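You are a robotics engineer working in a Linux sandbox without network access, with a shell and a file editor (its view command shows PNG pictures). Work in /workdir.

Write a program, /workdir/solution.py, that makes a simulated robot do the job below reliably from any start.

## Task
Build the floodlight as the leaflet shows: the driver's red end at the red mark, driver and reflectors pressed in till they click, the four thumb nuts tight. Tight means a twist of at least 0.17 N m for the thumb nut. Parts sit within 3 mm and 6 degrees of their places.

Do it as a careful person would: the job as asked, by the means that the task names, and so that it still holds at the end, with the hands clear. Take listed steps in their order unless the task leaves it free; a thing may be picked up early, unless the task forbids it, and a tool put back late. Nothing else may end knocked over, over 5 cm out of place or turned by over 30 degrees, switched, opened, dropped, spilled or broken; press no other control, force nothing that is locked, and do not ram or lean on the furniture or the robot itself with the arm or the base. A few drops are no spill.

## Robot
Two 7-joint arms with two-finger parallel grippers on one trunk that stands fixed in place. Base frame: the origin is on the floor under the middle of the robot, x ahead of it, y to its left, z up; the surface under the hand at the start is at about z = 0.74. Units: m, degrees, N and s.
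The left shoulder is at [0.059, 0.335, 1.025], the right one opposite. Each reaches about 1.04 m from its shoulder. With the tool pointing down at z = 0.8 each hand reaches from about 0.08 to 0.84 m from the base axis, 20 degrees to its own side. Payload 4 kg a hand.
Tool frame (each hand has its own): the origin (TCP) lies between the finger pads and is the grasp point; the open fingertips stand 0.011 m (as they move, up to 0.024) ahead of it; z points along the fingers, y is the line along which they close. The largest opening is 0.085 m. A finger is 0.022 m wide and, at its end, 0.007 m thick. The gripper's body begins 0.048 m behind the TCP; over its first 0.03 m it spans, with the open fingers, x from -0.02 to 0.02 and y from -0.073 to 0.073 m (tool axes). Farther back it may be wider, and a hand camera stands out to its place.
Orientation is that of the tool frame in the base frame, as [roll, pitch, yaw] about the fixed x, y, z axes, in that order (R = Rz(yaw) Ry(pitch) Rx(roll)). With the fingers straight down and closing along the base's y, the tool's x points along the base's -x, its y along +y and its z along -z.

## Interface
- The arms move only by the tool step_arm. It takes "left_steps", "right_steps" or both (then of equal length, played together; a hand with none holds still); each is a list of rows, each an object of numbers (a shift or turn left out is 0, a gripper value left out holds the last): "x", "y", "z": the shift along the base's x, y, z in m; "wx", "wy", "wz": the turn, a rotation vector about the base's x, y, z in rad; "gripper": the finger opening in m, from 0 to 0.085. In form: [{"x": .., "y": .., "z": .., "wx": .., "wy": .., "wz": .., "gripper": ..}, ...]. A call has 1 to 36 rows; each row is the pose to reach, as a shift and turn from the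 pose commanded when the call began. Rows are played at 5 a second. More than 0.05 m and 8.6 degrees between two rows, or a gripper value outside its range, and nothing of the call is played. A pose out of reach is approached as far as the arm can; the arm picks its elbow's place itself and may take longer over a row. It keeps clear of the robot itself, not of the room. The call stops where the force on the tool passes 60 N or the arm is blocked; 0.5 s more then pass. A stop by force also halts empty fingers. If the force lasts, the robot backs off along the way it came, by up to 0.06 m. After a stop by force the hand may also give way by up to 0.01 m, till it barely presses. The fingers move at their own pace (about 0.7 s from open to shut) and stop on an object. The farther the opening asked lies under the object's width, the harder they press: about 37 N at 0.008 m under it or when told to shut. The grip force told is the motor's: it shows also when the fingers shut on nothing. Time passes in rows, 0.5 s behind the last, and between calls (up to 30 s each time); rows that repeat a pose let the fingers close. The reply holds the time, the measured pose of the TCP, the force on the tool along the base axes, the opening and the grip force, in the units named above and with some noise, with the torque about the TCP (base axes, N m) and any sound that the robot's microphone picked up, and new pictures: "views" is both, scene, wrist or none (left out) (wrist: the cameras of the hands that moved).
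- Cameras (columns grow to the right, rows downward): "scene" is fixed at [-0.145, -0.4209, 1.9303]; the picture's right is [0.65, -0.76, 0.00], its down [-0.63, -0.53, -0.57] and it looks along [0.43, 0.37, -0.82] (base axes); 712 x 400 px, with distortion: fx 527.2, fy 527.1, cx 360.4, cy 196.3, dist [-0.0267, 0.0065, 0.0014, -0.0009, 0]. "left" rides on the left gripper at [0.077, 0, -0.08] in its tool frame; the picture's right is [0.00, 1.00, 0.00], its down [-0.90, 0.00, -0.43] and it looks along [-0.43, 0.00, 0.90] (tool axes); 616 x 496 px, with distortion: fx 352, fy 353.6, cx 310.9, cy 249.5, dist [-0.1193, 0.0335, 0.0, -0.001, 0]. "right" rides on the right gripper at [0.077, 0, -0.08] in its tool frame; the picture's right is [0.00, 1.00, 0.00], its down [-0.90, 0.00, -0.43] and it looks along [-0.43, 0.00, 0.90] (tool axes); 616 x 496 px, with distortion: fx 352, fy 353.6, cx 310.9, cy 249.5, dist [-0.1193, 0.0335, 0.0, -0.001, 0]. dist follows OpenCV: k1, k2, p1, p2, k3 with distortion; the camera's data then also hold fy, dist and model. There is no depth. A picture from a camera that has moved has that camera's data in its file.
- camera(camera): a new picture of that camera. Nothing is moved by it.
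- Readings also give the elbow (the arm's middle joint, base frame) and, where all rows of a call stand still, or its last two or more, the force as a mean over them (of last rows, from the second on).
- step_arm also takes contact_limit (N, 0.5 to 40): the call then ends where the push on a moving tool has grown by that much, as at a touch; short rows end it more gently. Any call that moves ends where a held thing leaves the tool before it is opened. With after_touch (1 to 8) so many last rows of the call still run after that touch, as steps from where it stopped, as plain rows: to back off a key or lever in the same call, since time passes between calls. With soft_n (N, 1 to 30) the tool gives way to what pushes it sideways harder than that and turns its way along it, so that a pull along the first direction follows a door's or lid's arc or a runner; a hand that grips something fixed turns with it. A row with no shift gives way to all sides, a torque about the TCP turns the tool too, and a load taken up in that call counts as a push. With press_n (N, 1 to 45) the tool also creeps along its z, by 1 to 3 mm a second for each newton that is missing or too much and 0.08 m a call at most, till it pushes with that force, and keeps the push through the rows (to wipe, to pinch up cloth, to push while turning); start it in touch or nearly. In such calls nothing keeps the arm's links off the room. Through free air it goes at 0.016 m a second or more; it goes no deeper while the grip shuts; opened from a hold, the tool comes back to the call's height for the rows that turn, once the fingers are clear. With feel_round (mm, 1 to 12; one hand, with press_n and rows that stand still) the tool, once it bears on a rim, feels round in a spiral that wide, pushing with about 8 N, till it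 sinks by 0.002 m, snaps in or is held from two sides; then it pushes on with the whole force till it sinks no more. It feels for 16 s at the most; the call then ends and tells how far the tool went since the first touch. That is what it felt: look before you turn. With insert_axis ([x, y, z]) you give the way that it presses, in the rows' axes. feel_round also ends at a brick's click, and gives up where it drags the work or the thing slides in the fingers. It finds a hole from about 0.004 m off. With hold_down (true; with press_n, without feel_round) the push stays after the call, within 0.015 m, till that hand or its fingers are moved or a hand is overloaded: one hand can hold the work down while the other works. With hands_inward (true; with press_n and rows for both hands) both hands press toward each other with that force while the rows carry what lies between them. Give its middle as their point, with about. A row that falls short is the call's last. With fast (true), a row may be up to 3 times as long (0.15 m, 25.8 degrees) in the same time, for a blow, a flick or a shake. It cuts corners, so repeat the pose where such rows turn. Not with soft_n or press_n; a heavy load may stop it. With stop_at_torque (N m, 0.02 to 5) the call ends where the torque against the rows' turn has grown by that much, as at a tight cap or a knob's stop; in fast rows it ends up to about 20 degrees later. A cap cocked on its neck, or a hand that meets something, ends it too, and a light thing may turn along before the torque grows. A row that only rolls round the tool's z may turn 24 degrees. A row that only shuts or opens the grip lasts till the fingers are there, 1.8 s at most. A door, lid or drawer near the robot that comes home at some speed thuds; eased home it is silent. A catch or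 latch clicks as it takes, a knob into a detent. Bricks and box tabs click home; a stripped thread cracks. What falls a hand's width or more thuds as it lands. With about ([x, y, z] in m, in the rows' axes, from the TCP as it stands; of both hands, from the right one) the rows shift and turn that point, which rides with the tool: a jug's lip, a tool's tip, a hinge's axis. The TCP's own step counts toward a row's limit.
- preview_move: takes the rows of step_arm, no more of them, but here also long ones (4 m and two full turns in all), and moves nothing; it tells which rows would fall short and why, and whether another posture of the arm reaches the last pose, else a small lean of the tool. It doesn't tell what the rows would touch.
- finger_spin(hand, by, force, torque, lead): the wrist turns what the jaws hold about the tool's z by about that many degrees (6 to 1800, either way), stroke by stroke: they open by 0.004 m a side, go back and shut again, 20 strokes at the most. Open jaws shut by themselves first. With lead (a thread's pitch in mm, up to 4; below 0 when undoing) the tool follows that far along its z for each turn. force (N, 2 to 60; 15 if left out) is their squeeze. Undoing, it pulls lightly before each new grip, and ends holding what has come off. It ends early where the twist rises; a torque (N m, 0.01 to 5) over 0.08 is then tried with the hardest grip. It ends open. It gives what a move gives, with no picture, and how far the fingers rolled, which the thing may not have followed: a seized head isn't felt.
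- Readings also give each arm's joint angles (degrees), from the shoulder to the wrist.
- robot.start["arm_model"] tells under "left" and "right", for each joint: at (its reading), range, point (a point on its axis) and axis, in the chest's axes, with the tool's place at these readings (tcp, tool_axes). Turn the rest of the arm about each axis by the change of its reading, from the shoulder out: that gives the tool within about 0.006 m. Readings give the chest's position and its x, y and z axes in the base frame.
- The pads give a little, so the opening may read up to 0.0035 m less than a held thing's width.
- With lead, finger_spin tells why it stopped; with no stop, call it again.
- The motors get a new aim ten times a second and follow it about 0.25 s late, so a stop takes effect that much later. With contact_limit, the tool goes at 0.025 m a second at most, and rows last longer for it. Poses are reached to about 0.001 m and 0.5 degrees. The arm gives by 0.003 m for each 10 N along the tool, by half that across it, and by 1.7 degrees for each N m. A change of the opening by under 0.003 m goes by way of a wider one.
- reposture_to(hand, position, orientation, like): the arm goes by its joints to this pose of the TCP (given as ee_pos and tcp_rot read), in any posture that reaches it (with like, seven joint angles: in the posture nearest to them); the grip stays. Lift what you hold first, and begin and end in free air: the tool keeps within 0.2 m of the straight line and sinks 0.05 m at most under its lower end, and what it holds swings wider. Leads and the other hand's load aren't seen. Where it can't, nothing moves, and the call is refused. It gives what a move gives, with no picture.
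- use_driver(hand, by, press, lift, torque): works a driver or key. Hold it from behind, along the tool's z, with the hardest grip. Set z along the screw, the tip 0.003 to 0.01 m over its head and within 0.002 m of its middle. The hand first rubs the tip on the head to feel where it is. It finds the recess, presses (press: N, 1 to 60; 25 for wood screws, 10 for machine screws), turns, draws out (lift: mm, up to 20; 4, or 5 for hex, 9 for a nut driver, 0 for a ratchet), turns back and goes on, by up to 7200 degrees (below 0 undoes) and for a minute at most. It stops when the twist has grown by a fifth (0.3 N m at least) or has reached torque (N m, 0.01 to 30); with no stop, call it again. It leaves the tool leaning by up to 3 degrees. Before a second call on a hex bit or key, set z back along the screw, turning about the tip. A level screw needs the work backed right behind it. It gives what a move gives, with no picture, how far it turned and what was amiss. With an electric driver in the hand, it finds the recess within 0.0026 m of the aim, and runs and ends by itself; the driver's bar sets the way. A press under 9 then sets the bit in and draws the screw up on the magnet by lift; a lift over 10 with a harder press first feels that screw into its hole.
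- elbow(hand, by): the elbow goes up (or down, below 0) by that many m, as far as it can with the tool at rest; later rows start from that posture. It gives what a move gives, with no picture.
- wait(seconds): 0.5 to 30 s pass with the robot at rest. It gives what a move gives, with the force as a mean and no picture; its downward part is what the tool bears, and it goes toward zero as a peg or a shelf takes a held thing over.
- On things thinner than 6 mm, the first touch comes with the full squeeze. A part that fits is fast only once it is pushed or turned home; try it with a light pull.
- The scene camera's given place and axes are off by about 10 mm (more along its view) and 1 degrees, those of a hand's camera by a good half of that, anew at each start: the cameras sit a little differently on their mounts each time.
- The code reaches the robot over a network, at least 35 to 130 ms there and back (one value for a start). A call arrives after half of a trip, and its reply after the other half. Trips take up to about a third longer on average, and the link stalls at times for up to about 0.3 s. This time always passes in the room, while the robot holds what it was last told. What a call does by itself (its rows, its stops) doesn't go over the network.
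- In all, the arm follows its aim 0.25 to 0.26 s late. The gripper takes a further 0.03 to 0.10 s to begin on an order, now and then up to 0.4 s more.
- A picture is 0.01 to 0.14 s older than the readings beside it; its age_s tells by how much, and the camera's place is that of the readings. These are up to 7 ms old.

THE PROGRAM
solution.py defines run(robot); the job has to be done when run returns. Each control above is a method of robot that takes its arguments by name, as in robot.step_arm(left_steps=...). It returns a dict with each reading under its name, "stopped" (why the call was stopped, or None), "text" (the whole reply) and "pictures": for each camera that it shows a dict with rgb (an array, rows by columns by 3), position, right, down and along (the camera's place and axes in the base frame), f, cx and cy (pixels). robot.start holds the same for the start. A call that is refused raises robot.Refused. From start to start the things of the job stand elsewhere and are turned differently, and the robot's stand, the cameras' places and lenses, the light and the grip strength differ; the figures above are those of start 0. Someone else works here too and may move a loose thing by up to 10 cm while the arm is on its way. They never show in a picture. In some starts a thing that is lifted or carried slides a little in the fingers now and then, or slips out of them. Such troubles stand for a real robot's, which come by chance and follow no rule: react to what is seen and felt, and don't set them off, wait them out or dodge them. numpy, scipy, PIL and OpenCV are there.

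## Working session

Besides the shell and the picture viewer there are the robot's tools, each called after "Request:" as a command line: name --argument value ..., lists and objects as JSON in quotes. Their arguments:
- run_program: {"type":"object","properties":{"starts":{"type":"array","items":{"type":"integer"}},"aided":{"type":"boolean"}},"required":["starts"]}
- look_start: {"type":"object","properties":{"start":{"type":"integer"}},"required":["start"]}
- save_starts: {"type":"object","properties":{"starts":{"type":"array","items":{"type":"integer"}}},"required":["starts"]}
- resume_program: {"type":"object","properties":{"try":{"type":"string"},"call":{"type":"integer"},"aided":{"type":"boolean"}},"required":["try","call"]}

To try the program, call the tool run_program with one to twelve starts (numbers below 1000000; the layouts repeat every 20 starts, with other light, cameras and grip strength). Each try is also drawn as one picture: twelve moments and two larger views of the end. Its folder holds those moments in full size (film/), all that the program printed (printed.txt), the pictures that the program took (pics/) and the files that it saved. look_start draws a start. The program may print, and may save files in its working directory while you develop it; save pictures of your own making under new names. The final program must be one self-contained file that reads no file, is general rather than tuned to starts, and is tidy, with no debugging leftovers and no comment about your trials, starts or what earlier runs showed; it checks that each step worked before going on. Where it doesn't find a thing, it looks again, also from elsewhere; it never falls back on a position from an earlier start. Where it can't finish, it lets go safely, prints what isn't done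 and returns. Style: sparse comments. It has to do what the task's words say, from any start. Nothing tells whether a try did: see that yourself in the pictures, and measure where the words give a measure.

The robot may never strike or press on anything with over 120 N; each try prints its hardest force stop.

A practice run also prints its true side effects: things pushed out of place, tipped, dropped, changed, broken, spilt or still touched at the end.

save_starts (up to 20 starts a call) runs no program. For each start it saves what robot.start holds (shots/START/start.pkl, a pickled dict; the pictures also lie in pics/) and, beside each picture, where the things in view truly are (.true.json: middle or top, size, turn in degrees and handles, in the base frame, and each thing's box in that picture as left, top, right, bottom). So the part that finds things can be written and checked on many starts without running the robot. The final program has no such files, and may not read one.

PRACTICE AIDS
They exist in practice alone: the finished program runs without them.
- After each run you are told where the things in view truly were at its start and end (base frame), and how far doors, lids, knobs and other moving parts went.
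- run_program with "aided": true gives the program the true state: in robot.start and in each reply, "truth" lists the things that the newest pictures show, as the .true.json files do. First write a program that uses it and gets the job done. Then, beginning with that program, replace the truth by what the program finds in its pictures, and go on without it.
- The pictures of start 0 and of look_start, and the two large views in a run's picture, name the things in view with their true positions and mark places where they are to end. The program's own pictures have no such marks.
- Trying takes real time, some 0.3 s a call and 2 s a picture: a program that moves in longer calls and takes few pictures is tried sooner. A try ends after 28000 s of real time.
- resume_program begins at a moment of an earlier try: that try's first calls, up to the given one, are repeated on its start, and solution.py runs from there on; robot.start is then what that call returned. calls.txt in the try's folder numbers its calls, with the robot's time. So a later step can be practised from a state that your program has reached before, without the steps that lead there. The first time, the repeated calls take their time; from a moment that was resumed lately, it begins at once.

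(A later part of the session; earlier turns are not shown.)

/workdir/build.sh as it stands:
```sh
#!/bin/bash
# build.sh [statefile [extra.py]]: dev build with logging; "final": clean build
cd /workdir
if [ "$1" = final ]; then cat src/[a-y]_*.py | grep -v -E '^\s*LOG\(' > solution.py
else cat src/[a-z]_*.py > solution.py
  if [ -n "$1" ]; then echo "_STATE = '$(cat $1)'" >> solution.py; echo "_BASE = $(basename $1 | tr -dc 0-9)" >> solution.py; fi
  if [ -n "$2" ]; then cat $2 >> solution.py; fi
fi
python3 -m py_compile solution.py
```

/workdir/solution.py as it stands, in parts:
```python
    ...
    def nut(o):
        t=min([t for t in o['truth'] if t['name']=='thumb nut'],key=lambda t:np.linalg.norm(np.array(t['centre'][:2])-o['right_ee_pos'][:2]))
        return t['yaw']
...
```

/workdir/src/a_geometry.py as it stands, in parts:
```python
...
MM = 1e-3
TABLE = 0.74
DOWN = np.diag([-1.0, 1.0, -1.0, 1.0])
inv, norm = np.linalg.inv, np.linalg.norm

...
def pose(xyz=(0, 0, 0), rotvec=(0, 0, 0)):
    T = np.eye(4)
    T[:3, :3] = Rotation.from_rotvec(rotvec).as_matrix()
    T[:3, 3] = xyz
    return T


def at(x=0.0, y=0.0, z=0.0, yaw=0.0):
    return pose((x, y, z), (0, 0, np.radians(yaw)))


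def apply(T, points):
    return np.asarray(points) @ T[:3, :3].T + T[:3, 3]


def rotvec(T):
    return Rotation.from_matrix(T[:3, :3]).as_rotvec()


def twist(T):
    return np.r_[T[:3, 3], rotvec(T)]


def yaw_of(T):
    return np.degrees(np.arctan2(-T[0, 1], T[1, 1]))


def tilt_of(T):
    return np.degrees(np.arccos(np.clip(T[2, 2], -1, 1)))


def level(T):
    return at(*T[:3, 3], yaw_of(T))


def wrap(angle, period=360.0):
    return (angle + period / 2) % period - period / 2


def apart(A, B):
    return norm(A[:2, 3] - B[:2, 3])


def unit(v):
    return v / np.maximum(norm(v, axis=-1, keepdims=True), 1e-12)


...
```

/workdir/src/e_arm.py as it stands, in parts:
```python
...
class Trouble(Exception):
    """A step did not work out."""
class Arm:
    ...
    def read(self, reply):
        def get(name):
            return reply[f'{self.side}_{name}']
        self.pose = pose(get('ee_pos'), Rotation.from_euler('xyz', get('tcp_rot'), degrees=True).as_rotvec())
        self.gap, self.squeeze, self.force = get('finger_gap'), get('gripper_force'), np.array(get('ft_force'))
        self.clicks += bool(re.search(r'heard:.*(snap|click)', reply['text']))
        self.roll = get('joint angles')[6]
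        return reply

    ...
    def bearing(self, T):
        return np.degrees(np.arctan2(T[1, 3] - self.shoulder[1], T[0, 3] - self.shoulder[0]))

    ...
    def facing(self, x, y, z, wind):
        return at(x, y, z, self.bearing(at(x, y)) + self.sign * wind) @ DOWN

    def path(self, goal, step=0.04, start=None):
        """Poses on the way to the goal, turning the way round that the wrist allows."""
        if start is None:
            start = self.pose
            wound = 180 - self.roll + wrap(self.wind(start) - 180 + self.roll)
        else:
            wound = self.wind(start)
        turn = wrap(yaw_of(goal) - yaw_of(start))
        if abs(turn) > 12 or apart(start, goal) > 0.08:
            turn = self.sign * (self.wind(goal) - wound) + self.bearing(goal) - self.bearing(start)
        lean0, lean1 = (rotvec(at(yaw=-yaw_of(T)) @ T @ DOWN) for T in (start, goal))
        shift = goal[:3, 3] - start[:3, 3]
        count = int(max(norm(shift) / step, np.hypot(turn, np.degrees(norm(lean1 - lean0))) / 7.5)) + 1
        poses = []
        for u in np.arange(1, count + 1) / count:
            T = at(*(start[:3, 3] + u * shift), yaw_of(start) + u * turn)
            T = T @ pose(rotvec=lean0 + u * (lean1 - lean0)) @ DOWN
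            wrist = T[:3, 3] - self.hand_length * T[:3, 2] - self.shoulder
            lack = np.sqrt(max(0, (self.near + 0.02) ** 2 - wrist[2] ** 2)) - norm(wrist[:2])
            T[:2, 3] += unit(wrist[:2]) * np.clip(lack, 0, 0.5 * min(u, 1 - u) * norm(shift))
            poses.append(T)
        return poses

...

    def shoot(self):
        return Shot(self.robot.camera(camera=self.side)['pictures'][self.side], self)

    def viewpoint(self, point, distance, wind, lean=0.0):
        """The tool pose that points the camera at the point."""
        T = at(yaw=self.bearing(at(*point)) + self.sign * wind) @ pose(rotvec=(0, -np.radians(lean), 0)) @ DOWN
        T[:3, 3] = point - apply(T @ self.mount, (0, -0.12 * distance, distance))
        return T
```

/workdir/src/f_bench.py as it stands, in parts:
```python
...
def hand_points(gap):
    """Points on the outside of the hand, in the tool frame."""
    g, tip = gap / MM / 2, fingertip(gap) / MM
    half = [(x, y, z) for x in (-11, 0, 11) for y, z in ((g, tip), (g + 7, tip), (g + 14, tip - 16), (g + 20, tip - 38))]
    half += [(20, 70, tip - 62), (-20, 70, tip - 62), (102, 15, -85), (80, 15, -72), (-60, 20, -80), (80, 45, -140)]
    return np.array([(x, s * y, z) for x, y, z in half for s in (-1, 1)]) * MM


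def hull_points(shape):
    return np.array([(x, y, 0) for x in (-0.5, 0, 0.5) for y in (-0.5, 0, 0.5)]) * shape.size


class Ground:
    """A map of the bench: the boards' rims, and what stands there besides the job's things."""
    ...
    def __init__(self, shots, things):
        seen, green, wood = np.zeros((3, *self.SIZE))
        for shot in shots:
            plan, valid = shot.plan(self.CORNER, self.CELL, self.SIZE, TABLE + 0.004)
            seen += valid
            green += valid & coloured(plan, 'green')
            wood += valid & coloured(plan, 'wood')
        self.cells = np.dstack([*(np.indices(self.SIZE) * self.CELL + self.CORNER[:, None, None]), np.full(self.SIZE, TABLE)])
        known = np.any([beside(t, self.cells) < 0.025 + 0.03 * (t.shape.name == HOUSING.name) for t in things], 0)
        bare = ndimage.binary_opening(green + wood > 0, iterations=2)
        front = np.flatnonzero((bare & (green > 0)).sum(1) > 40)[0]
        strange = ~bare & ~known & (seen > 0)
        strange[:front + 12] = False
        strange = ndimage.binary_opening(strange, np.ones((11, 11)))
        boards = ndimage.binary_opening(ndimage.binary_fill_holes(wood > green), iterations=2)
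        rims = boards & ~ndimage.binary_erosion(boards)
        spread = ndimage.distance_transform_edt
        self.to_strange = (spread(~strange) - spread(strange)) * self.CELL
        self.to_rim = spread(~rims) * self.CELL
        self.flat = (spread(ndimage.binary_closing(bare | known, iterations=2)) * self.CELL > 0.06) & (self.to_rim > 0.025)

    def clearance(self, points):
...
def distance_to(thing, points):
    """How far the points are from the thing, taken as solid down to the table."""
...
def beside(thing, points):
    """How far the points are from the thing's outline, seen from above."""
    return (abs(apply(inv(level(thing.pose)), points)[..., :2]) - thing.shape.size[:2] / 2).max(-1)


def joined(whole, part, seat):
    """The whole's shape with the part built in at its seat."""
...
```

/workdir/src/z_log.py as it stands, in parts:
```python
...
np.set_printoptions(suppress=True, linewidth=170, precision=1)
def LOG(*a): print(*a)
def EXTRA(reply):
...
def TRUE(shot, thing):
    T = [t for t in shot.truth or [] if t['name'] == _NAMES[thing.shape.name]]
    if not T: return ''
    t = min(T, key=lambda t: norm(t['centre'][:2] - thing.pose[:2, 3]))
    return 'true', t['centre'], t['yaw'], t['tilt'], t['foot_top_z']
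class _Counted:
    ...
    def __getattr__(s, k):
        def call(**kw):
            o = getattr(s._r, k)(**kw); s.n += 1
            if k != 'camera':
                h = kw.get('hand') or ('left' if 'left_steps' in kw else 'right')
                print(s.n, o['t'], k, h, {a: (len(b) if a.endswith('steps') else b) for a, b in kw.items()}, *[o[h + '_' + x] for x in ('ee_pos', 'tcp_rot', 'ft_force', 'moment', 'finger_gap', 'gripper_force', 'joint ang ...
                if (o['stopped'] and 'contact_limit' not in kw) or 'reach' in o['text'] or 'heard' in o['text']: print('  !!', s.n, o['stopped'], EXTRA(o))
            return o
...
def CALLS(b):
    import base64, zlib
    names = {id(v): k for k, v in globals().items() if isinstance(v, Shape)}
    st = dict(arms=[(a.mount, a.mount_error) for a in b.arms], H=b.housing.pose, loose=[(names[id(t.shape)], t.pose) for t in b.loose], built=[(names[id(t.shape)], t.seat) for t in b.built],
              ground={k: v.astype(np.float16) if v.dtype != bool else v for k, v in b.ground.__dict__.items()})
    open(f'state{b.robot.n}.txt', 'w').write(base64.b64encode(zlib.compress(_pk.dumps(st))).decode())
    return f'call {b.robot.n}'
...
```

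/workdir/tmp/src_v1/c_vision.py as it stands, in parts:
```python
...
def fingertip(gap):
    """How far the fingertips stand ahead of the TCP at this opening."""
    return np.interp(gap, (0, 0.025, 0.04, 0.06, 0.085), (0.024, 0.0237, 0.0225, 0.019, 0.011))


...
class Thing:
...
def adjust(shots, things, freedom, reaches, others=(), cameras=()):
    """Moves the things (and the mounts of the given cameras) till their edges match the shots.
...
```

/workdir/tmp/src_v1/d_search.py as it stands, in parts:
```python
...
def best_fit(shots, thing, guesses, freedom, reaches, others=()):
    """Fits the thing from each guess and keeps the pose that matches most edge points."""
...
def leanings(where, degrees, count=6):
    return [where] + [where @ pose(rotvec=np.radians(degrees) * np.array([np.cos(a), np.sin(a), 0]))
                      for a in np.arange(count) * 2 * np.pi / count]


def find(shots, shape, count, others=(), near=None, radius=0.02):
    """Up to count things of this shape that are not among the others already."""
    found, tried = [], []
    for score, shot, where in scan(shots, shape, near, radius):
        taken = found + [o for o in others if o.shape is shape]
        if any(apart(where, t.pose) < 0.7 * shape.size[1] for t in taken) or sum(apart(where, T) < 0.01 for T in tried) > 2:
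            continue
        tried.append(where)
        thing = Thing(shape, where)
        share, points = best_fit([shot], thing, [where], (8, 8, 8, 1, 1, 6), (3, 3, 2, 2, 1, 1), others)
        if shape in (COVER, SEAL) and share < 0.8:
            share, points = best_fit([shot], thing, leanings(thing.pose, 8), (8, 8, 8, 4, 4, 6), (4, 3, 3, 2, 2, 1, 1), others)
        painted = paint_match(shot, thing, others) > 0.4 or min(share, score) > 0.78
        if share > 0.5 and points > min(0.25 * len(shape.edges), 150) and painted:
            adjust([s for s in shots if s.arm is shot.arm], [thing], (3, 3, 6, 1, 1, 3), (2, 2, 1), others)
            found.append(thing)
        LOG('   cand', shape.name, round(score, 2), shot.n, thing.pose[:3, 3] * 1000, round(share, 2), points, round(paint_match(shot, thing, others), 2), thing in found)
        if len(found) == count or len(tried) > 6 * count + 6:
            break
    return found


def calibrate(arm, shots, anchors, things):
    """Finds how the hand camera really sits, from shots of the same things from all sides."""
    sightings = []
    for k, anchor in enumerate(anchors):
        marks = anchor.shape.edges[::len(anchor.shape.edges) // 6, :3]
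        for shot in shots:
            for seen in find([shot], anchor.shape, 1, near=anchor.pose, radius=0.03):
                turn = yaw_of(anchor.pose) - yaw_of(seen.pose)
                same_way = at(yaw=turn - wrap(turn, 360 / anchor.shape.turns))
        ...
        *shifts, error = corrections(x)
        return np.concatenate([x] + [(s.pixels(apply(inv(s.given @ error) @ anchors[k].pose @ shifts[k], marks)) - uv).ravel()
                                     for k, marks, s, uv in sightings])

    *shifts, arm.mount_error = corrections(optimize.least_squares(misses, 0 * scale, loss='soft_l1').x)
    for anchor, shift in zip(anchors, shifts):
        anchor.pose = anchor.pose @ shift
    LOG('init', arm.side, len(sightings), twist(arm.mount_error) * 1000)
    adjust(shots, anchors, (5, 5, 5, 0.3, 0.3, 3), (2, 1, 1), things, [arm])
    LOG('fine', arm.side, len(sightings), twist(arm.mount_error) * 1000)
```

Request:
resume_program --try "009_start0" --call 625 --aided true

```text
start 0: the program ran to its end; ended at 1595 s after 101 calls; force stops 0; side effects: none; picture: runs/011_start0/film.png
truly, at the start (base frame, m): floodlight housing middle [0.363, 0.185, 0.772], turned 4.0 degrees; led module middle [0.445, -0.021, 0.759], turned -90.0 degrees; led module middle [0.444, -0.093, 0.759], turned -90.0 degrees; led module middle [0.444, -0.165, 0.759], turned -90.0 degrees; seal frame middle [0.342, 0.429, 0.76], turned -75.0 degrees; glazed cover middle [0.501, 0.471, 0.778], turned -75.0 degrees; led driver middle [0.373, -0.113, 0.758], turned -99.0 degrees; reflector cup middle [0.369, -0.021, 0.755], turned 90.0 degrees; reflector cup middle [0.366, -0.286, 0.749], turned 167.0 degrees; reflector cup middle [0.621, -0.139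, 0.749], turned 123.0 degrees; thumb nut middle [0.333, 0.057, 0.748], turned -43.0 degrees; thumb nut middle [0.32, -0.018, 0.754], turned -164.0 degrees; thumb nut middle [0.259, -0.061, 0.754], turned 18.0 degrees; thumb nut middle [0.253, -0.171, 0.754], turned 68.0 degrees; address label middle [0.545, -0.395, 0.815], turned -90.0 degrees; label feeder middle [0.571, -0.395, 0.777], turned -90.0 degrees
truly, at the end (base frame, m): floodlight housing middle [0.363, 0.185, 0.772], turned 4.0 degrees; led module middle [0.315, 0.145, 0.763], turned 3.0 degrees; led module middle [0.365, 0.148, 0.763], turned 3.0 degrees; seal frame middle [0.365, 0.17, 0.788], turned -176.0 degrees; glazed cover middle [0.364, 0.171, 0.811], turned -177.0 degrees; led driver middle [0.361, 0.207, 0.77], turned 4.0 degrees; reflector cup middle [0.365, 0.148, 0.776], turned -84.0 degrees; reflector cup middle [0.315, 0.145, 0.776], turned -131.0 degrees; thumb nut middle [0.274, 0.226, 0.805], turned -34.0 degrees; thumb nut middle [0.282, 0.104, 0.805], turned -135.0 degrees; floodlight cover board middle [0.416, 0.449, 0.749], turned -75.0 degrees; floodlight parts board middle [0.404, -0.093, 0.747], turned -90.0 degrees
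-13.0 [0.02, -0.01, 0.0, -0.01, -0.02, 0.04] [-0.03, -0.01, -0.03, 0.02, -0.03, -0.03]
-13.0 [-0.05, 0.03, 0.03] 36.2 [0.274, 0.2269, 0.8268]
0 29.1 0.23 [0.14, 0.02, -0.06, 0.09, 0.0] 0.0237 -15.0 []
1 26.4 0.22 [0.12, 0.11, 0.0, 0.06, 0.04] 0.0237 -18.0 []
2 23.3 0.28 [0.14, -0.02, 0.08, 0.1, 0.03] 0.0245 -20.0 []
3 20.3 0.28 [0.18, 0.11, 0.12, 0.12, 0.09] 0.0245 -23.0 []
4 17.3 0.25 [0.12, 0.05, 0.19, 0.03, 0.11] 0.0245 -25.0 []
5 14.5 0.44 [0.22, 0.12, 0.18, 0.09, 0.13] 0.0245 -27.0 []
6 11.7 0.28 [0.14, 0.23, 0.12, 0.12, 0.24] 0.0245 -29.0 []
7 8.6 0.42 [0.27, 0.11, 0.13, 0.15, 0.11] 0.0246 -30.0 []
8 5.5 0.29 [0.15, 0.17, 0.18, 0.18, 0.0] 0.0246 -31.0 []
9 2.6 0.24 [0.15, 0.04, 0.05, 0.13, 0.13] 0.0246 -32.0 []
10 -0.6 0.31 [0.15, -0.03, 0.04, 0.04, 0.07] 0.0246 -32.0 []
11 -3.5 0.19 [0.15, 0.08, 0.01, 0.07, 0.02] 0.0246 -32.0 []
12 -7.0 0.12 [0.04, -0.06, -0.12, -0.11, -0.04] 0.0246 -32.0 []
13 -9.6 0.21 [0.07, 0.02, 0.04, -0.11, -0.12] 0.0246 -32.0 []
 0.4, -58.0]
left_ft_force: [0.0, 0.3, 0.1]
left_mean force: [-0.03, 0.06, -0.19]
left_moment: [0.01, 0.04, 0.0]
left_finger_gap: 0.0344
left_gripper_force: 0.0
left_joint angles: [-48.2, 8.0, -3.1, 94.1, 0.7, 77.0, 103.0]
left_elbow: [0.0957, 0.3761, 1.4405]
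right_ee_pos: [0.2739, 0.2262, 0.826]
right_tcp_rot: [179.8, 0.8, -10.1]
right_ft_force: [-1.8, 2.2, -0.8]
right_mean force: [-2.48, 1.39, 0.38]
right_moment: [0.23, -0.08, 0.01]
right_finger_gap: 0.0246
right_gripper_force: 37.0
right_joint angles: [70.6, 50.5, 4.4, 69.5, -4.7, 60.5, -75.6]
right_elbow: [0.1739, -0.0273, 1.2923]
chest position: [0.0, 0.0001, 1.0248]
chest axes: [[1.0, 0.0, 0.0001], [0.0, 1.0, 0.0], [-0.0001, 0.0, 1.0]]
None 9.5, -4.8, 60.5, -75.2]
right_elbow: [0.1739, -0.0273, 1.2923]
chest position: [0.0001, 0.0001, 1.0248]
chest axes: [[1.0, 0.0, 0.0], [0.0, 1.0, 0.0], [0.0, 0.0, 1.0]]
fingers rolled: 180.0
strokes: 3
-34.0
```

```bash
cd /workdir
cat > src/g_job.py <<'E'
# ---------------------------------------------------------------- the job

class Step:
    """One picture of the leaflet: the part, its seats in the housing and how it is held.

    width: what the fingers close on. tips: the fingertips' height over the part's underside.
    spare: the room beside each open finger. entry: how far over its seat the part meets its guides.
    """

    def __init__(self, shape, seats, width, tips, spare, entry, holds=((0, 0, 0),), ways=(0, 180)):
        self.shape, self.ways, self.clicks = shape, ways, shape in (DRIVER, CUP)
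        self.width, self.entry, self.opening = width * MM, entry * MM, (width + 2 * spare) * MM
        self.seats = [at(*np.array(seat) * MM) for seat in seats]
        self.holds = [at(x * MM, y * MM, tips * MM + fingertip(self.width), yaw) @ DOWN for x, y, yaw in holds]


STEPS = [
    Step(DRIVER, [(0, CRADLE_Y, FLOOR + 0.3)], 26, 7, 6, 11, ((0, 0, 0), (0, 0, 180)), ways=(0,)),
    Step(MODULE, [(x, y, FLOOR + 0.3) for x, y in PADS], 40, 1.5, 6, 11),
    Step(CUP, [(x, y, FLOOR + 8.3) for x, y in PADS], 42, 8, 6, 4),
    Step(SEAL, [(0, 0, RIM)], 18, -2, 5, 18, ((0, 61, 0), (0, 61, 180))),
    Step(COVER, [(0, 0, RIM + 5)], 14, 22, 8, 13),
    Step(NUT, [(x, y, RIM + 11) for x, y in STUDS], 25, 4, 6, 8, ways=range(0, 360, 30))]
RUN_UP_TORQUE, FINAL_TORQUE = 0.22, 0.3


def raised(T, height):
    return at(z=height) @ T


class Bench:
    """What is known of the things, and how the arms get about among them."""

    def __init__(self, robot):
        self.robot = robot
        self.left, self.right = self.arms = [Arm(robot, 'left'), Arm(robot, 'right')]
        self.arm = self.housing = self.ground = self.held = self.in_hand = None
        self.loose, self.built = [], []

    def things(self):
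        return [self.housing, *self.loose]

    # ---- looking

    def overview(self, attempt):
        """Shots of the whole bench, from other places with each attempt."""
        shift, turn = ((0, 0), (0.07, -35), (-0.07, 35))[attempt % 3]
        shots = []
        for arm in sorted(self.arms, key=lambda a: a is not self.arm):
            self.use(arm)
            for x, y in ((0.35, 0.2), (0.55, 0.2), (0.55, 0), (0.55, -0.2), (0.35, -0.2), (0.35, 0)):
                self.travel(at(x, 0.07 + arm.sign * (0.23 + y + shift), TABLE + 0.33, arm.sign * (90 + turn)) @ DOWN, OPEN)
                shots.append(arm.shoot())
        return shots

    def survey(self):
        for arm in self.arms:
            arm.move(raised(arm.pose, max(0, TABLE + 0.32 - arm.pose[2, 3])), OPEN)
        shots = []
        for attempt in range(3):
            shots += self.overview(attempt)
            groups = [find(shots, HOUSING, 1), find(shots, MODULE, 3)]
            if all(groups):
                break
        else:
            raise Trouble('the housing or the LED modules are not to be seen')
        self.housing = groups[0][0]
        self.take_stock(shots)
        for arm in (self.right, self.left):
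            anchors = min(groups, key=lambda group: abs(group[0].pose[1, 3] - arm.shoulder[1]))
            calibrate(arm, [s for s in shots if s.arm is arm] + self.circle(arm, anchors), anchors)
        self.take_stock(shots)

    def circle(self, arm, things):
        """Shots of the things from all sides."""
        self.use(arm)
        middle, shots = np.r_[np.mean([t.pose[:2, 3] for t in things], 0), TABLE + 0.025], []
        for wind, lean, distance in ((15, 15, 0.22), (100, -20, 0.22), (190, 0, 0.2), (280, 12, 0.22), (130, 0, 0.17)):
            shots += self.shoot_from(arm.viewpoint(middle, distance + d, wind + w, lean * k)
                                     for k in (1, 0) for d in (0, 0.04) for w in (0, 30, -15))
        return shots

    def shoot_from(self, views):
        """A shot from the first of the views that the hand can safely take, if there is one."""
        for view in views:
            if self.arm.margin(view) > 0.012 and self.clearance(view, self.arm.gap) > 0.012:
                self.travel(view)
                return [self.arm.shoot()]
        return []

    def take_stock(self, shots):
        self.loose = []
        for step in STEPS:
            count = len(step.seats) - sum(t.shape is step.shape for t in self.built)
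            if count:
                self.loose += find(shots, step.shape, count, self.things() + self.built)
        self.ground = Ground(shots, self.things())
        LOG('stock', [(t.shape.name[:3], *(t.pose[:3, 3] * 1000).round().astype(int).tolist()) for t in self.things()])

    def look_again(self, attempt):
        shots, before = self.overview(attempt), self.housing.pose
        seen = find(shots, self.housing.shape, 1, near=before, radius=0.13)
        if seen and apart(seen[0].pose, before) > 0.002:
            self.housing.pose = at(*seen[0].pose[:2, 3], before[2, 3], yaw_of(before) + wrap(yaw_of(seen[0].pose) - yaw_of(before), 180))
        if not self.track_housing(shots):
            raise Trouble('the housing is not to be seen')
        self.take_stock(shots)

    def track_housing(self, shots):
        """Updates where the housing stands; tells whether the shots showed it."""
        before, freedom, reaches = self.housing.pose, (2, 2, 0.15, 0.03, 0.03, 1), (2, 1.5, 1, 0.7)
        share, points = best_fit(shots, self.housing, [before], freedom, reaches, self.things())
        if share < 0.55:
            guesses = [at(x, y) @ before for x, y in itertools.product((0, -0.003, 0.003), repeat=2)]
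            share, points = best_fit(shots, self.housing, guesses, freedom, reaches, self.things())
        LOG('  housing', round(share, 2), points, twist(inv(before) @ self.housing.pose) * 1000)
        matched = share > 0.4 and points > 50
        if not matched:
            self.housing.pose = before
        for thing in self.built:
            thing.pose = self.housing.pose @ thing.seat
        return matched

    def track_held(self, shot):
        """Updates how the held part sits in the fingers."""
        share, self.held.pose = fit_in_fingers(shot, self.held.shape, self.in_hand)
        LOG('  held', shot.n, round(share, 2), twist(inv(shot.tool @ self.in_hand) @ self.held.pose) * 1000, TRUE(shot, self.held))
        if share < 0.4:
            raise Trouble(f'the {self.held.shape.name} is not seen in the fingers')
        self.in_hand = inv(shot.tool) @ self.held.pose

    def sits(self, thing, seat, height=2.2 * MM):
        off = inv(self.housing.pose @ seat) @ thing.pose
        turn = wrap(yaw_of(off), 360 / thing.shape.turns) if thing.shape.turns else 0
        return (norm(off[:2, 3]) < 2.5 * MM and -0.004 < off[2, 3] < height and abs(turn) < 5
                and tilt_of(off) < min(6, 0.2 / thing.shape.radius))

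    # ---- moving

    def use(self, arm):
        """Makes this the working arm, with the other out of the way."""
        self.arm = self.left if arm is self.right else self.right
        if apart(self.arm.pose, self.arm.rest) > 0.02:
            self.travel(self.arm.rest)
        self.arm = arm

    def clearance(self, tool, gap, ignore=()):
        points = apply(tool, hand_points(gap))
        if self.held:
            points = np.vstack([points, apply(tool @ self.in_hand, hull_points(self.held.shape))])
        nearest = [distance_to(t, points).min() for t in self.things() if t is not self.held and t not in ignore]
        return min(nearest + [self.ground.clearance(points)])

    def aloft(self, tool):
        """The tool pose lifted, if need be, till the hand and its load clear the work."""
        points = [(0, 0, 0.024)] + (list(apply(self.in_hand, hull_points(self.held.shape))) if self.held else [])
        top = max(apply(t.pose, t.shape.bulk)[..., 2].max(initial=0) for t in self.things() if t is not self.held)
        return raised(tool, max(0, top + 0.014 - apply(tool, points)[:, 2].min()))

    def travel(self, goal, gripper=None):
        """Rises clear, then goes to the goal by a way with enough room."""
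        arm = self.arm
        if self.ground is None:
            return arm.move(goal, gripper)
        start, end = self.aloft(arm.pose), self.aloft(goal)
        best = None
        for shift in (None, at(-0.08), at(-0.15, 0, 0.04), at(-0.1, 0, 0.12)):
            detour = [] if shift is None else [shift @ T for T in (start, end) if arm.margin(shift @ T) > 0.03]
            poses = arm.path([start, *detour, end, goal], 0.03)
            room = min(min(self.clearance(T, arm.gap, self.things()), arm.margin(T) + 0.01)
                       for T in poses if T[2, 3] > min(start[2, 3], end[2, 3]) - MM)
            if best is None or room > best[0] + 0.003:
                best = room, poses
            if room > 0.015:
                break
        LOG('  tight way', round(best[0], 3)) if best[0] < 0.008 else None
        arm.follow(best[1], gripper)

    # ---- choosing

    def strain(self, arm, tool, gap, ignore):
        """How awkward a working pose is; infinite if out of reach."""
        margin = min(arm.margin(tool), arm.margin(raised(tool, 0.08)))
        if margin < 0.006:
            return np.inf
        room, wind = self.clearance(tool, gap, ignore), arm.wind(tool)
        return (2 * max(0, 1 - margin / 0.05) + max(0, abs(wind - 165) - 135) / 15
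                + abs(wind - 120) / 400 + 3 * max(0, 1 - room / 0.012) ** 2)

    def pick_option(self, arm, step, thing, hold):
        return min((self.strain(arm, thing.pose @ at(yaw=turn) @ hold, step.opening, [thing]), turn)
                   for turn in np.arange(0, 360, 360 / (thing.shape.turns or 24)))

    def place_option(self, arm, step, seat, hold):
        return min((self.strain(arm, self.housing.pose @ seat @ at(yaw=way) @ hold, step.opening, [self.housing]), way)
                   for way in step.ways)

    def choose(self, step, seat, things, arms):
        """The easiest (cost, arm, thing, turn, hold) to pick one of the things and, if given, reach the seat."""
        options = []
        for arm, hold in itertools.product(arms, step.holds):
            placing = 0 if seat is None else self.place_option(arm, step, seat, hold)[0]
            for thing in things:
                picking, turn = self.pick_option(arm, step, thing, hold)
                options.append((picking + placing, arm, thing, turn, hold))
        return min(options, key=lambda option: option[0])


class Builder(Bench):
    """Works through the leaflet."""

    # ---- picking and setting down

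    def fetch(self, step, seat, things):
        """Grips one of the things with a hand that can take it to the seat."""
        things = [t for t in things if beside(self.housing, t.pose[:3, 3]) < 0] or things
        cost, arm, thing, _, _ = self.choose(step, seat, things, self.arms)
        LOG(step.shape.name, arm.side, round(cost, 2), CALLS(self))
        if cost > 4:
            easier, helper, nearer, _, _ = self.choose(step, None, things, self.arms)
            if easier == np.inf:
                raise Trouble(f'the {step.shape.name} is out of reach')
            if easier < cost - 4 and (cost == np.inf or step.shape.radius < 0.06):
                LOG('  relay by', helper.side, round(easier, 2))
                self.pick(helper, step, None, nearer)
                if not self.lift(0.02):
                    raise Trouble(f'the {step.shape.name} does not come free')
                self.set_down(step, seat)
                _, arm, thing, _, _ = self.choose(step, seat, [nearer], self.arms)
        self.pick(arm, step, seat, thing)

    def plan_grip(self, step, seat, thing):
        cost, _, _, turn, hold = self.choose(step, seat, [thing], [self.arm])
        if cost == np.inf:
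            raise Trouble(f'the {self.arm.side} hand does not reach the {thing.shape.name}')
        thing.pose = thing.pose @ at(yaw=turn)
        LOG('  grasp cost', round(cost, 2), 'wind', round(self.arm.wind(thing.pose @ hold)), 'room', round(self.clearance(thing.pose @ hold, step.opening, [thing]), 3))
        return hold

    def look_closely(self, thing, over):
        """Measures the thing from the given tool pose and from beside it."""
        shots = [self.arm.shoot()]
        shots += self.shoot_from(raised(over, 0.02) @ at(x, y) for x, y in ((-0.06, 0), (0, 0.06), (0, -0.06), (0.04, 0)))
        others = [t for t in self.things() + self.built if t is not thing]
        guesses = [thing.pose] + [T for seen in find(shots[-1:], thing.shape, 1, others, thing.pose) for T in leanings(seen.pose, 12)]
        share, points = best_fit(shots, thing, guesses, (4, 4, 4, 8, 8, 4), (2, 1.5, 1, 1, 0.7), others)
        LOG('  seen', round(share, 2), points, thing.pose[:3, 3] * 1000, round(yaw_of(thing.pose), 1), 'tilt', round(tilt_of(thing.pose), 1), TRUE(shots[-1], thing))
        if share < 0.5 or points < 30:
            raise Trouble(f'the {thing.shape.name} is no longer where it was')
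        if tilt_of(thing.pose) < 0.06 / thing.shape.radius:
            thing.pose = level(thing.pose)

    def pick(self, arm, step, seat, thing):
        self.use(arm)
        hold = self.plan_grip(step, seat, thing)
        over = raised(self.aloft(level(thing.pose) @ hold), 0.25 * thing.shape.radius)
        self.travel(over, step.opening)
        self.look_closely(thing, over)
        hold = self.plan_grip(step, seat, thing)
        grasp = thing.pose @ hold
        before = grasp @ at(z=-(thing.shape.size[2] + fingertip(step.opening) - hold[2, 3] + 0.005))
        self.travel(before)
        arm.settle(before, 0.6 * MM)
        share, seen = fit_in_fingers(arm.shoot(), thing.shape, inv(arm.pose) @ thing.pose)
        LOG('  before', round(share, 2), twist(inv(thing.pose) @ seen) * 1000)
        if share < 0.4 or apart(seen, thing.pose) > 0.004:
            raise Trouble(f'the {thing.shape.name} is no longer between the fingers')
        if arm.feel(grasp, 5, 2 * MM):
            if norm(arm.pose[:3, 3] - grasp[:3, 3]) > 0.003:
                raise Trouble(f'the fingers met something beside the {thing.shape.name}')
            grasp = arm.pose @ at(z=-MM - fingertip(step.width) + fingertip(step.opening))
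        arm.settle(grasp, 0.4 * MM)
        self.held, self.in_hand = thing, inv(arm.pose) @ thing.pose
        arm.grip(step.width - 0.010)
        LOG('  gap', arm.gap, arm.squeeze, arm.force)
        if not -0.005 < arm.gap - step.width < 0.003:
            self.held = None
            raise Trouble(f'the fingers did not close on the {thing.shape.name}')

    def lift(self, height):
        """Draws the held part up with a light pull; tells whether it came."""
        return not self.arm.feel(self.arm.pose @ at(z=-height), 7, 1.5 * MM)

    def set_down(self, step, seat):
        """Puts the held part on the nearest free spot from which a hand can take it to the seat."""
        arm, thing = self.arm, self.held
        spots = self.ground.free_spots(thing.shape.radius, [t for t in self.things() if t is not thing])
        options = []
        for spot in sorted(spots, key=lambda p: norm(p - arm.pose[:3, 3])):
            if arm.margin(at(*spot) @ step.holds[0]) < 0.02:
                continue
            for wind in (120, 60, 180) if thing.shape.turns else (120,):
                yaw = yaw_of(arm.facing(*spot, wind) @ self.in_hand)
                there = Thing(thing.shape, at(*spot[:2], TABLE + 0.006, yaw))
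                cost = self.strain(arm, there.pose @ inv(self.in_hand), step.opening, ())
                options.append((cost + self.choose(step, seat, [there], self.arms)[0], there.pose))
            if min(cost for cost, _ in options) < 1.5 or sum(cost < np.inf for cost, _ in options) > 30:
                break
        cost, thing.pose = min(options, key=lambda option: option[0], default=(np.inf, thing.pose))
        if cost == np.inf:
            raise Trouble(f'there is no free spot for the {thing.shape.name}')
        goal = thing.pose @ inv(self.in_hand)
        LOG('  set down', round(cost, 2), thing.pose[:3, 3] * 1000)
        self.travel(raised(goal, 0.025))
        if not arm.feel(raised(goal, -0.02), 4, 2 * MM):
            raise Trouble(f'the {thing.shape.name} did not reach the table')
        thing.pose = arm.pose @ self.in_hand
        self.let_go()

    def let_go(self):
        arm = self.arm
        if arm.squeeze > 5:
            arm.grip(arm.gap + 0.009)
        self.held = None
        arm.move(arm.pose @ at(z=-0.02), step=0.006)
        arm.move(self.aloft(raised(arm.pose, 0.04)), step=0.015)

    # ---- fitting

    def line_up(self, step, seat):
        """Brings the held part just over its seat; gives the tool pose that seats it."""
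        arm = self.arm
        seat = seat @ at(yaw=self.place_option(arm, step, seat, inv(self.in_hand))[1])
        self.track_held(arm.shoot())
        self.travel(self.aloft(raised(self.housing.pose @ seat @ inv(self.in_hand), 0.05)))
        for height in (0.012, 0.003, 0.003):
            shot = arm.shoot()
            self.track_held(shot)
            if not self.track_housing([shot]) and height > 0.01:
                raise Trouble('the housing is no longer where it was')
            goal = self.housing.pose @ seat @ inv(self.in_hand)
            arm.settle(raised(goal, step.entry + height), 0.08 * height)
        return goal

    def lower(self, step, seat, goal):
        """Lowers and presses the held part; tells whether it went home (a nut: onto its stud)."""
        arm, clicks = self.arm, self.arm.clicks
        arm.feel(raised(goal, -0.002), 4)
        for force, options in ((5, {}), (12, {}), (10, {'feel_round': 3})):
            if force < 12 or step.clicks:
                arm.press(force, **options)
                self.track_held(arm.shoot())
                LOG('  pressed', force, twist(inv(goal) @ arm.pose) * 1000, arm.force, arm.clicks - clicks)
                if step.clicks and arm.clicks > clicks and force > 5:
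                    return True
                if not step.clicks and self.sits(self.held, seat, 0.011 if step.shape is NUT else 0.003):
                    return True
        return False

    def tighten(self, step, seat):
        """Runs the held nut down its stud, then gives it a firm last turn."""
        arm, nut, self.held = self.arm, self.held, None
        for _ in range(7):
            stopped = arm.spin(1800, RUN_UP_TORQUE)
            shot = arm.shoot()
            self.track_housing([shot])
            home = self.housing.pose @ seat
            home = home @ at(yaw=yaw_of(arm.pose) - yaw_of(home))
            share, _ = best_fit([shot], nut, [raised(home, h * MM) for h in (0, 3, 6)], (0.5, 2, 3, 1, 1, 1), (2, 1.5, 1, 0.7))
            LOG('  spun', stopped, round(share, 2), twist(inv(home) @ nut.pose) * 1000, twist(inv(home @ step.holds[0]) @ arm.pose) * 1000, TRUE(shot, nut))
            if share < 0.4:
                raise Trouble('the thumb nut is not on its stud')
            arm.settle(raised(home @ step.holds[0], MM), 0.3 * MM)
            if stopped and arm.turn_firmly(FINAL_TORQUE) >= RUN_UP_TORQUE:
                return
        raise Trouble('the thumb nut does not get tight')

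    def install(self, step, seat, things):
        self.fetch(step, seat, things)
        thing = self.held
        for tries in range(4):
            if not self.lift(0.02):
                if self.sits(thing, seat, step.entry + 0.003):
                    break
                raise Trouble(f'the {thing.shape.name} does not come free')
            if tries == 3:
                raise Trouble(f'the {thing.shape.name} does not go into its seat')
            home = self.lower(step, seat, self.line_up(step, seat))
            if not (home and step.shape is NUT):
                self.arm.press(1)
            if home:
                break
        if step.shape is NUT:
            self.tighten(step, seat)
        self.let_go()
        return thing

    def inspect(self, thing, seat):
        """Looks whether the part that was just let go sits where it should."""
        shots, here = [self.arm.shoot()], self.arm.pose
        for x, y in ((-0.05, 0), (0, 0.05), (0, -0.05), (None, None)):
            self.track_housing(shots)
            share, points = best_fit(shots, thing, [self.housing.pose @ seat], (2, 2, 2, 2, 2, 2), (2, 1.5, 1, 0.7), self.things())
            LOG('  seated', round(share, 2), points, twist(inv(self.housing.pose @ seat) @ thing.pose) * 1000, TRUE(shots[-1], thing))
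            if share > 0.55 and points > 25 and self.sits(thing, seat):
                return
            if x is not None:
                shots += self.shoot_from([raised(here, 0.02) @ at(x, y)])
        raise Trouble(f'the {thing.shape.name} is not seen in its seat')

    def free_hand(self, step, seat):
        """After a mishap: sets down what the hand still holds and takes it clear."""
        self.arm.wait()
        if self.held and self.arm.squeeze > 5 and self.lift(0.025):
            return self.set_down(step, seat)
        self.let_go()

    def fit(self, step, seat):
        """Builds one part in; after each mishap it looks the bench over and starts afresh."""
        installed = False
        for attempt in range(7):
            try:
                if attempt:
                    self.free_hand(step, seat)
                    self.look_again(attempt - 1)
                things = [t for t in self.loose if t.shape is step.shape]
                if not things:
                    raise Trouble(f'no {step.shape.name} is to be seen')
                thing = next((t for t in things if installed and self.sits(t, seat)), None)
                if not thing:
                    installed = False
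                    thing, installed = self.install(step, seat, things), True
                    self.inspect(thing, seat)
                break
            except (Trouble, self.robot.Refused) as trouble:
                print(f'Looking again: {trouble}.')
        else:
            raise Trouble(f'the {step.shape.name} could not be fitted')
        thing.seat = level(inv(self.housing.pose) @ thing.pose)
        thing.seat[2, 3] = seat[2, 3]
        self.loose.remove(thing)
        self.built.append(thing)
        self.housing.shape = joined(self.housing.shape, thing.shape, thing.seat)

    def open_seats(self):
        return [(step, seat) for step in STEPS for seat in step.seats
                if not any(t.shape is step.shape and apart(t.seat, seat) < 0.01 for t in self.built)]

    def build(self):
        self.survey()
        for step, seat in self.open_seats():
            if step.shape is CUP:
                module = min((t for t in self.built if t.shape is MODULE), key=lambda t: apart(t.seat, seat))
                seat = at(*module.seat[:2, 3], seat[2, 3])
            self.fit(step, seat)

    def withdraw(self):
        """Lowers what is still held onto whatever is under it and takes the hand away."""
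        if self.held:
            self.arm.feel(raised(self.arm.pose, TABLE - self.arm.pose[2, 3]), 3, 2 * MM)
        if self.arm and self.ground:
            self.let_go()
            self.travel(self.arm.rest, OPEN)


def run(robot):
    builder = Builder(robot)
    for stage in (builder.build, builder.withdraw):
        try:
            stage()
        except (Trouble, robot.Refused) as trouble:
            print(f'Stopped: {trouble}.')
    missing = [step.shape.name for step, _ in builder.open_seats()]
    print('Not done: ' + ', '.join(missing) + '.' if missing else 'The floodlight is built.')
E
python3 - <<'E'
s=open('/workdir/src/e_arm.py').read()
a=s.index('    def path(self'); b=s.index('    def shoot(self')
s=s[:a]+'''    def path(self, goals, step):
        """Poses on the way through the goals, turning the way round that the wrist allows."""
        start, poses = self.pose, []
        wound = 180 - self.roll + wrap(self.wind(start) - 180 + self.roll)
        for goal in goals:
            turn, swing = wrap(yaw_of(goal) - yaw_of(start)), self.bearing(goal) - self.bearing(start)
            if abs(turn) > 12 or apart(start, goal) > 0.08:
                turn = self.sign * (self.wind(goal) - wound) + swing
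            wound += self.sign * (turn - swing)
            lean0, lean1 = (rotvec(at(yaw=-yaw_of(T)) @ T @ DOWN) for T in (start, goal))
            shift = goal[:3, 3] - start[:3, 3]
            count = int(max(norm(shift * (1, 1, 1.7)) / step, np.hypot(turn, np.degrees(norm(lean1 - lean0))) / 7.5)) + 1
            for u in np.arange(1, count + 1) / count:
                T = at(*(start[:3, 3] + u * shift), yaw_of(start) + u * turn)
                T = T @ pose(rotvec=lean0 + u * (lean1 - lean0)) @ DOWN
                wrist = T[:3, 3] - self.hand_length * T[:3, 2] - self.shoulder
                lack = np.sqrt(max(0, (self.near + 0.02) ** 2 - wrist[2] ** 2)) - norm(wrist[:2])
                T[:2, 3] += unit(wrist[:2]) * np.clip(lack, 0, 0.5 * min(u, 1 - u) * norm(shift[:2]))
                poses.append(T)
            start = goal
        return poses

    def play(self, poses, gripper=None, **options):
        """Runs through the poses; tells whether the arm was stopped."""
        origin, holding = self.pose, self.squeeze > 5 and gripper is None
        for first in range(0, len(poses), 36):
            part = poses[first:first + 36]
            moves = [np.r_[T[:3, 3] - origin[:3, 3], rotvec(T @ inv(origin))].tolist() for T in part]
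            rows = [dict(zip(('x', 'y', 'z', 'wx', 'wy', 'wz'), move)) for move in moves]
            if gripper is not None:
                rows[0]['gripper'] = float(np.clip(gripper, 0, OPEN))
            reply = self.read(self.robot.step_arm(**{f'{self.side}_steps': rows}, **options))
            if holding and self.squeeze < 5:
                raise Trouble(f'the {self.side} hand lost its part')
            if reply['stopped']:
                return True
            if 'out of reach' in reply['text']:
                raise Trouble(f'the {self.side} arm fell short of a pose')
            origin = part[-1]
        return False

    def follow(self, poses, gripper=None):
        if self.play(poses + poses[-1:] * 2, gripper):
            raise Trouble(f'the {self.side} arm was stopped on its way')

    def move(self, goal, gripper=None, step=0.04):
        self.follow(self.path([goal], step), gripper)

    def settle(self, goal, within):
        """Works off the joints' friction till the tool stands at the goal."""
        for tries in range(7):
            miss, slack = twist(inv(self.pose) @ goal), within * (1 + tries / 4)
            if norm(miss[:2]) < slack and abs(miss[2]) < 2 * slack and norm(miss[3:]) < 20 * slack:
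                return
            miss *= 0.65 if tries else 1
            self.move(self.pose @ pose(miss[:3], miss[3:]), step=0.015)

    def feel(self, goal, limit, step=1.5 * MM):
        """Goes toward the goal till the push has grown by the limit; tells whether it touched."""
        poses = self.path([goal], step)
        return self.play(poses + poses[-1:], contact_limit=limit)

    def press(self, force, **options):
        self.play([self.pose] * 6, press_n=force, **options)

    def grip(self, gap):
        self.play([self.pose] * 3, gap)

    def wait(self):
        self.read(self.robot.wait(seconds=1))

    def spin(self, degrees, torque):
        """Screws on what is between the fingers; tells whether the twist rose."""
        return bool(self.read(self.robot.finger_spin(hand=self.side, by=degrees, torque=torque, lead=1))['stopped'])

    def turn_firmly(self, torque):
        """Turns on in short steps with the hardest grip, up to the torque; gives the twist reached."""
        self.grip(0)
        twists = []
        for _ in range(8):
            self.play([self.pose @ at(yaw=angle) for angle in (1, 2, 3)])
            twists.append(-self.moment @ self.pose[:3, 2])
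            if len(twists) > 2 and np.mean(twists[-3:]) > torque:
                break
        LOG('  twists', np.round(twists, 2).tolist(), self.squeeze)
        return np.convolve(twists, np.ones(3) / 3, 'valid').max()

'''+s[b:]
s=s.replace("self.gap, self.squeeze, self.force = get('finger_gap'), get('gripper_force'), np.array(get('ft_force'))","self.gap, self.squeeze, self.moment = get('finger_gap'), get('gripper_force'), np.array(get('moment'))\n        LOG(setattr(self, 'force', np.array(get('ft_force'))))")
open('/workdir/src/e_arm.py','w').write(s)

s=open('/workdir/src/a_geometry.py').read()
s=s.replace("TABLE = 0.74\n","TABLE = 0.74\nOPEN = 0.085\n")
open('/workdir/src/a_geometry.py','w').write(s)

s=open('/workdir/src/f_bench.py').read()
s=s.replace("        self.flat = (spread(ndimage.binary_closing(bare | known, iterations=2)) * self.CELL > 0.06) & (self.to_rim > 0.025)\n",
'''        self.room = np.minimum(spread(ndimage.binary_closing(bare | known, iterations=2)) * self.CELL - 0.035, self.to_rim)

    def free_spots(self, radius, things):
        spots = self.cells[::6, ::6][self.room[::6, ::6] > radius + 0.012]
        return spots[np.all([beside(t, spots) > radius + 0.045 for t in things], 0)]
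''')
open('/workdir/src/f_bench.py','w').write(s)

s=open('/workdir/src/d_search.py').read()
s=s.replace('''            adjust([s for s in shots if s.arm is shot.arm], [thing], (3, 3, 6, 1, 1, 3), (2, 2, 1), others)
''','''            triangulate([s for s in shots if s.arm is shot.arm], thing, shot.pose[:3, 3], others)
''')
s=s.replace('''def find(shots''','''def triangulate(shots, thing, eye, others):
    """Finds how far along its line of sight the thing lies; it may rest on something."""
    first, freedom = thing.pose, (3, 3, 6, 1, 1, 3)
    if best_fit(shots, thing, [first], freedom, (2, 2, 1), others)[0] < 0.55 and len(shots) > 1:
        ray = eye - first[:3, 3]
        heights = np.arange(TABLE - 0.008, TABLE + 0.07, 0.005) - first[2, 3]
        best_fit(shots, thing, [first] + [at(*ray * h / ray[2]) @ first for h in heights], freedom, (2, 1), others)


def find(shots''')
s=s.replace('''def calibrate(arm, shots, anchors, things):''','''def fit_in_fingers(shot, shape, in_hand):
    """Fits a part at the fingertips, given about where it is in the tool frame; gives (share, pose)."""
    thing, guess = Thing(HELD_CUP if shape is CUP else shape, None), shot.tool @ in_hand
    freedom = (4, 1, 3, 1.5, 6, 1.5) if shape.turns else (2, 1, 0.1, 0.2, 0.2, 0.1)
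    share, where = best_fit([shot], thing, [guess], freedom, (2, 1.5, 1, 0.7, 0.5))[0], thing.pose
    if share < 0.65 or norm(where[:3, 3] - guess[:3, 3]) > 2 * MM:
        slips = [shot.tool @ pose((x, 0, z), (0, a, 0)) @ in_hand
                 for x in (0, -0.005, 0.005) for z in (0, -0.005, 0.005) for a in (0, -0.2, 0.2)]
        slipped = best_fit([shot], thing, slips, (4, 1, 4, 2, 8, 2), (3, 2, 1.5, 1, 0.7, 0.5))[0]
        LOG('  wider', round(share, 2), round(slipped, 2))
        if slipped > share + 0.05:
            return slipped, thing.pose
    return share, where


def calibrate(arm, shots, anchors):''')
s=s.replace("(2, 1, 1), things, [arm])","(2, 1, 1), anchors, [arm])")
open('/workdir/src/d_search.py','w').write(s)

s=open('/workdir/src/z_log.py').read()
s=s.replace("def LOG(*a): print(*a)","""_LOGF = open('log.txt', 'w')
_print = print
def LOG(*a):
    if a[0] is not None: _print(*a, file=_LOGF, flush=True)
def print(*a, **k):
    _print(*a, **k)
    if not k: LOG(*a)""")
s=s.replace("print('  !!', s.n,","LOG('  !!', s.n,")
s=s.replace("return 'true', t['centre'], t['yaw'], t['tilt'], t['foot_top_z']","return 'true err', (apply(thing.pose, (0, 0, t['size'][2] / 2)) - t['centre']) * 1000, t['yaw'], t['tilt'], t['foot_top_z']")
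s=s.replace("(o['stopped'] and 'contact_limit' not in kw)","(o['stopped'] and 'as was asked' not in o['stopped'])")
open('/workdir/src/z_log.py','w').write(s)
E
./build.sh
```

```text
(no output)
```

Request:
run_program --starts '[1]' --aided true

```text
start 1: the program ran to its end; ended at 719 s after 382 calls; force stops 0; side effects: none; picture: runs/012_start1/film.png
truly, at the start (base frame, m): floodlight housing middle [0.462, 0.156, 0.772], turned -146.0 degrees; led module middle [0.445, -0.043, 0.759], turned -90.0 degrees; led module middle [0.445, -0.115, 0.759], turned -90.0 degrees; led module middle [0.445, -0.187, 0.759], turned -90.0 degrees; seal frame middle [0.322, 0.472, 0.76], turned -96.0 degrees; glazed cover middle [0.496, 0.476, 0.778], turned -90.0 degrees; led driver middle [0.529, -0.08, 0.758], turned 68.0 degrees; reflector cup middle [0.265, 0.275, 0.749], turned 44.0 degrees; reflector cup middle [0.256, 0.128, 0.749], turned -18.0 degrees; reflector cup middle [0.462, -0.284, 0.749], turned 151.0 degrees; thumb nut middle [0.243, 0.021, 0.748], turned 142.0 degrees; thumb nut middle [0.314, -0.104, 0.754], turned 85.0 degrees; thumb nut middle [0.379, -0.119, 0.754], turned 63.0 degrees; thumb nut middle [0.383, -0.21, 0.754], turned -140.0 degrees; address label middle [0.545, -0.395, 0.815], turned -90.0 degrees; floodlight leaflet middle [0.729, 0.248, 0.873], turned -86.0 degrees
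truly, at the end (base frame, m): floodlight housing middle [0.462, 0.163, 0.772], turned -149.0 degrees; led module middle [0.486, 0.22, 0.763], turned -149.0 degrees; led module middle [0.443, 0.193, 0.763], turned -149.0 degrees; led module middle [0.4, 0.167, 0.763], turned -149.0 degrees; seal frame middle [0.461, 0.176, 0.806], turned -148.0 degrees; glazed cover middle [0.496, 0.476, 0.778], turned -90.0 degrees; led driver middle [0.473, 0.144, 0.77], turned -149.0 degrees; reflector cup middle [0.443, 0.193, 0.776], turned -60.0 degrees; reflector cup middle [0.486, 0.22, 0.776], turned -62.0 degrees; reflector cup middle [0.4, 0.167, 0.776], turned 92.0 degrees; thumb nut middle [0.243, 0.021, 0.748], turned 142.0 degrees; floodlight cover board middle [0.397, 0.464, 0.749], turned -96.0 degrees; red banana plug middle [0.469, -0.71, 0.746], turned 0.0 degrees; red banana plug middle [0.511, -0.71, 0.746], turned 0.0 degrees; address label middle [0.545, -0.395, 0.815], turned -90.0 degrees; red patch lead middle [0.49, -0.823, 0.742]
Looking again: the seal frame does not go into its seat.
Looking again: there is no free spot for the seal frame.
Looking again: there is no free spot for the seal frame.
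Looking again: there is no free spot for the seal frame.
Looking again: there is no free spot for the seal frame.
Looking again: there is no free spot for the seal frame.
Looking again: there is no free spot for the seal frame.
Stopped: the seal frame could not be fitted.
Not done: seal frame, cover, thumb nut, thumb nut, thumb nut, thumb nut.
```

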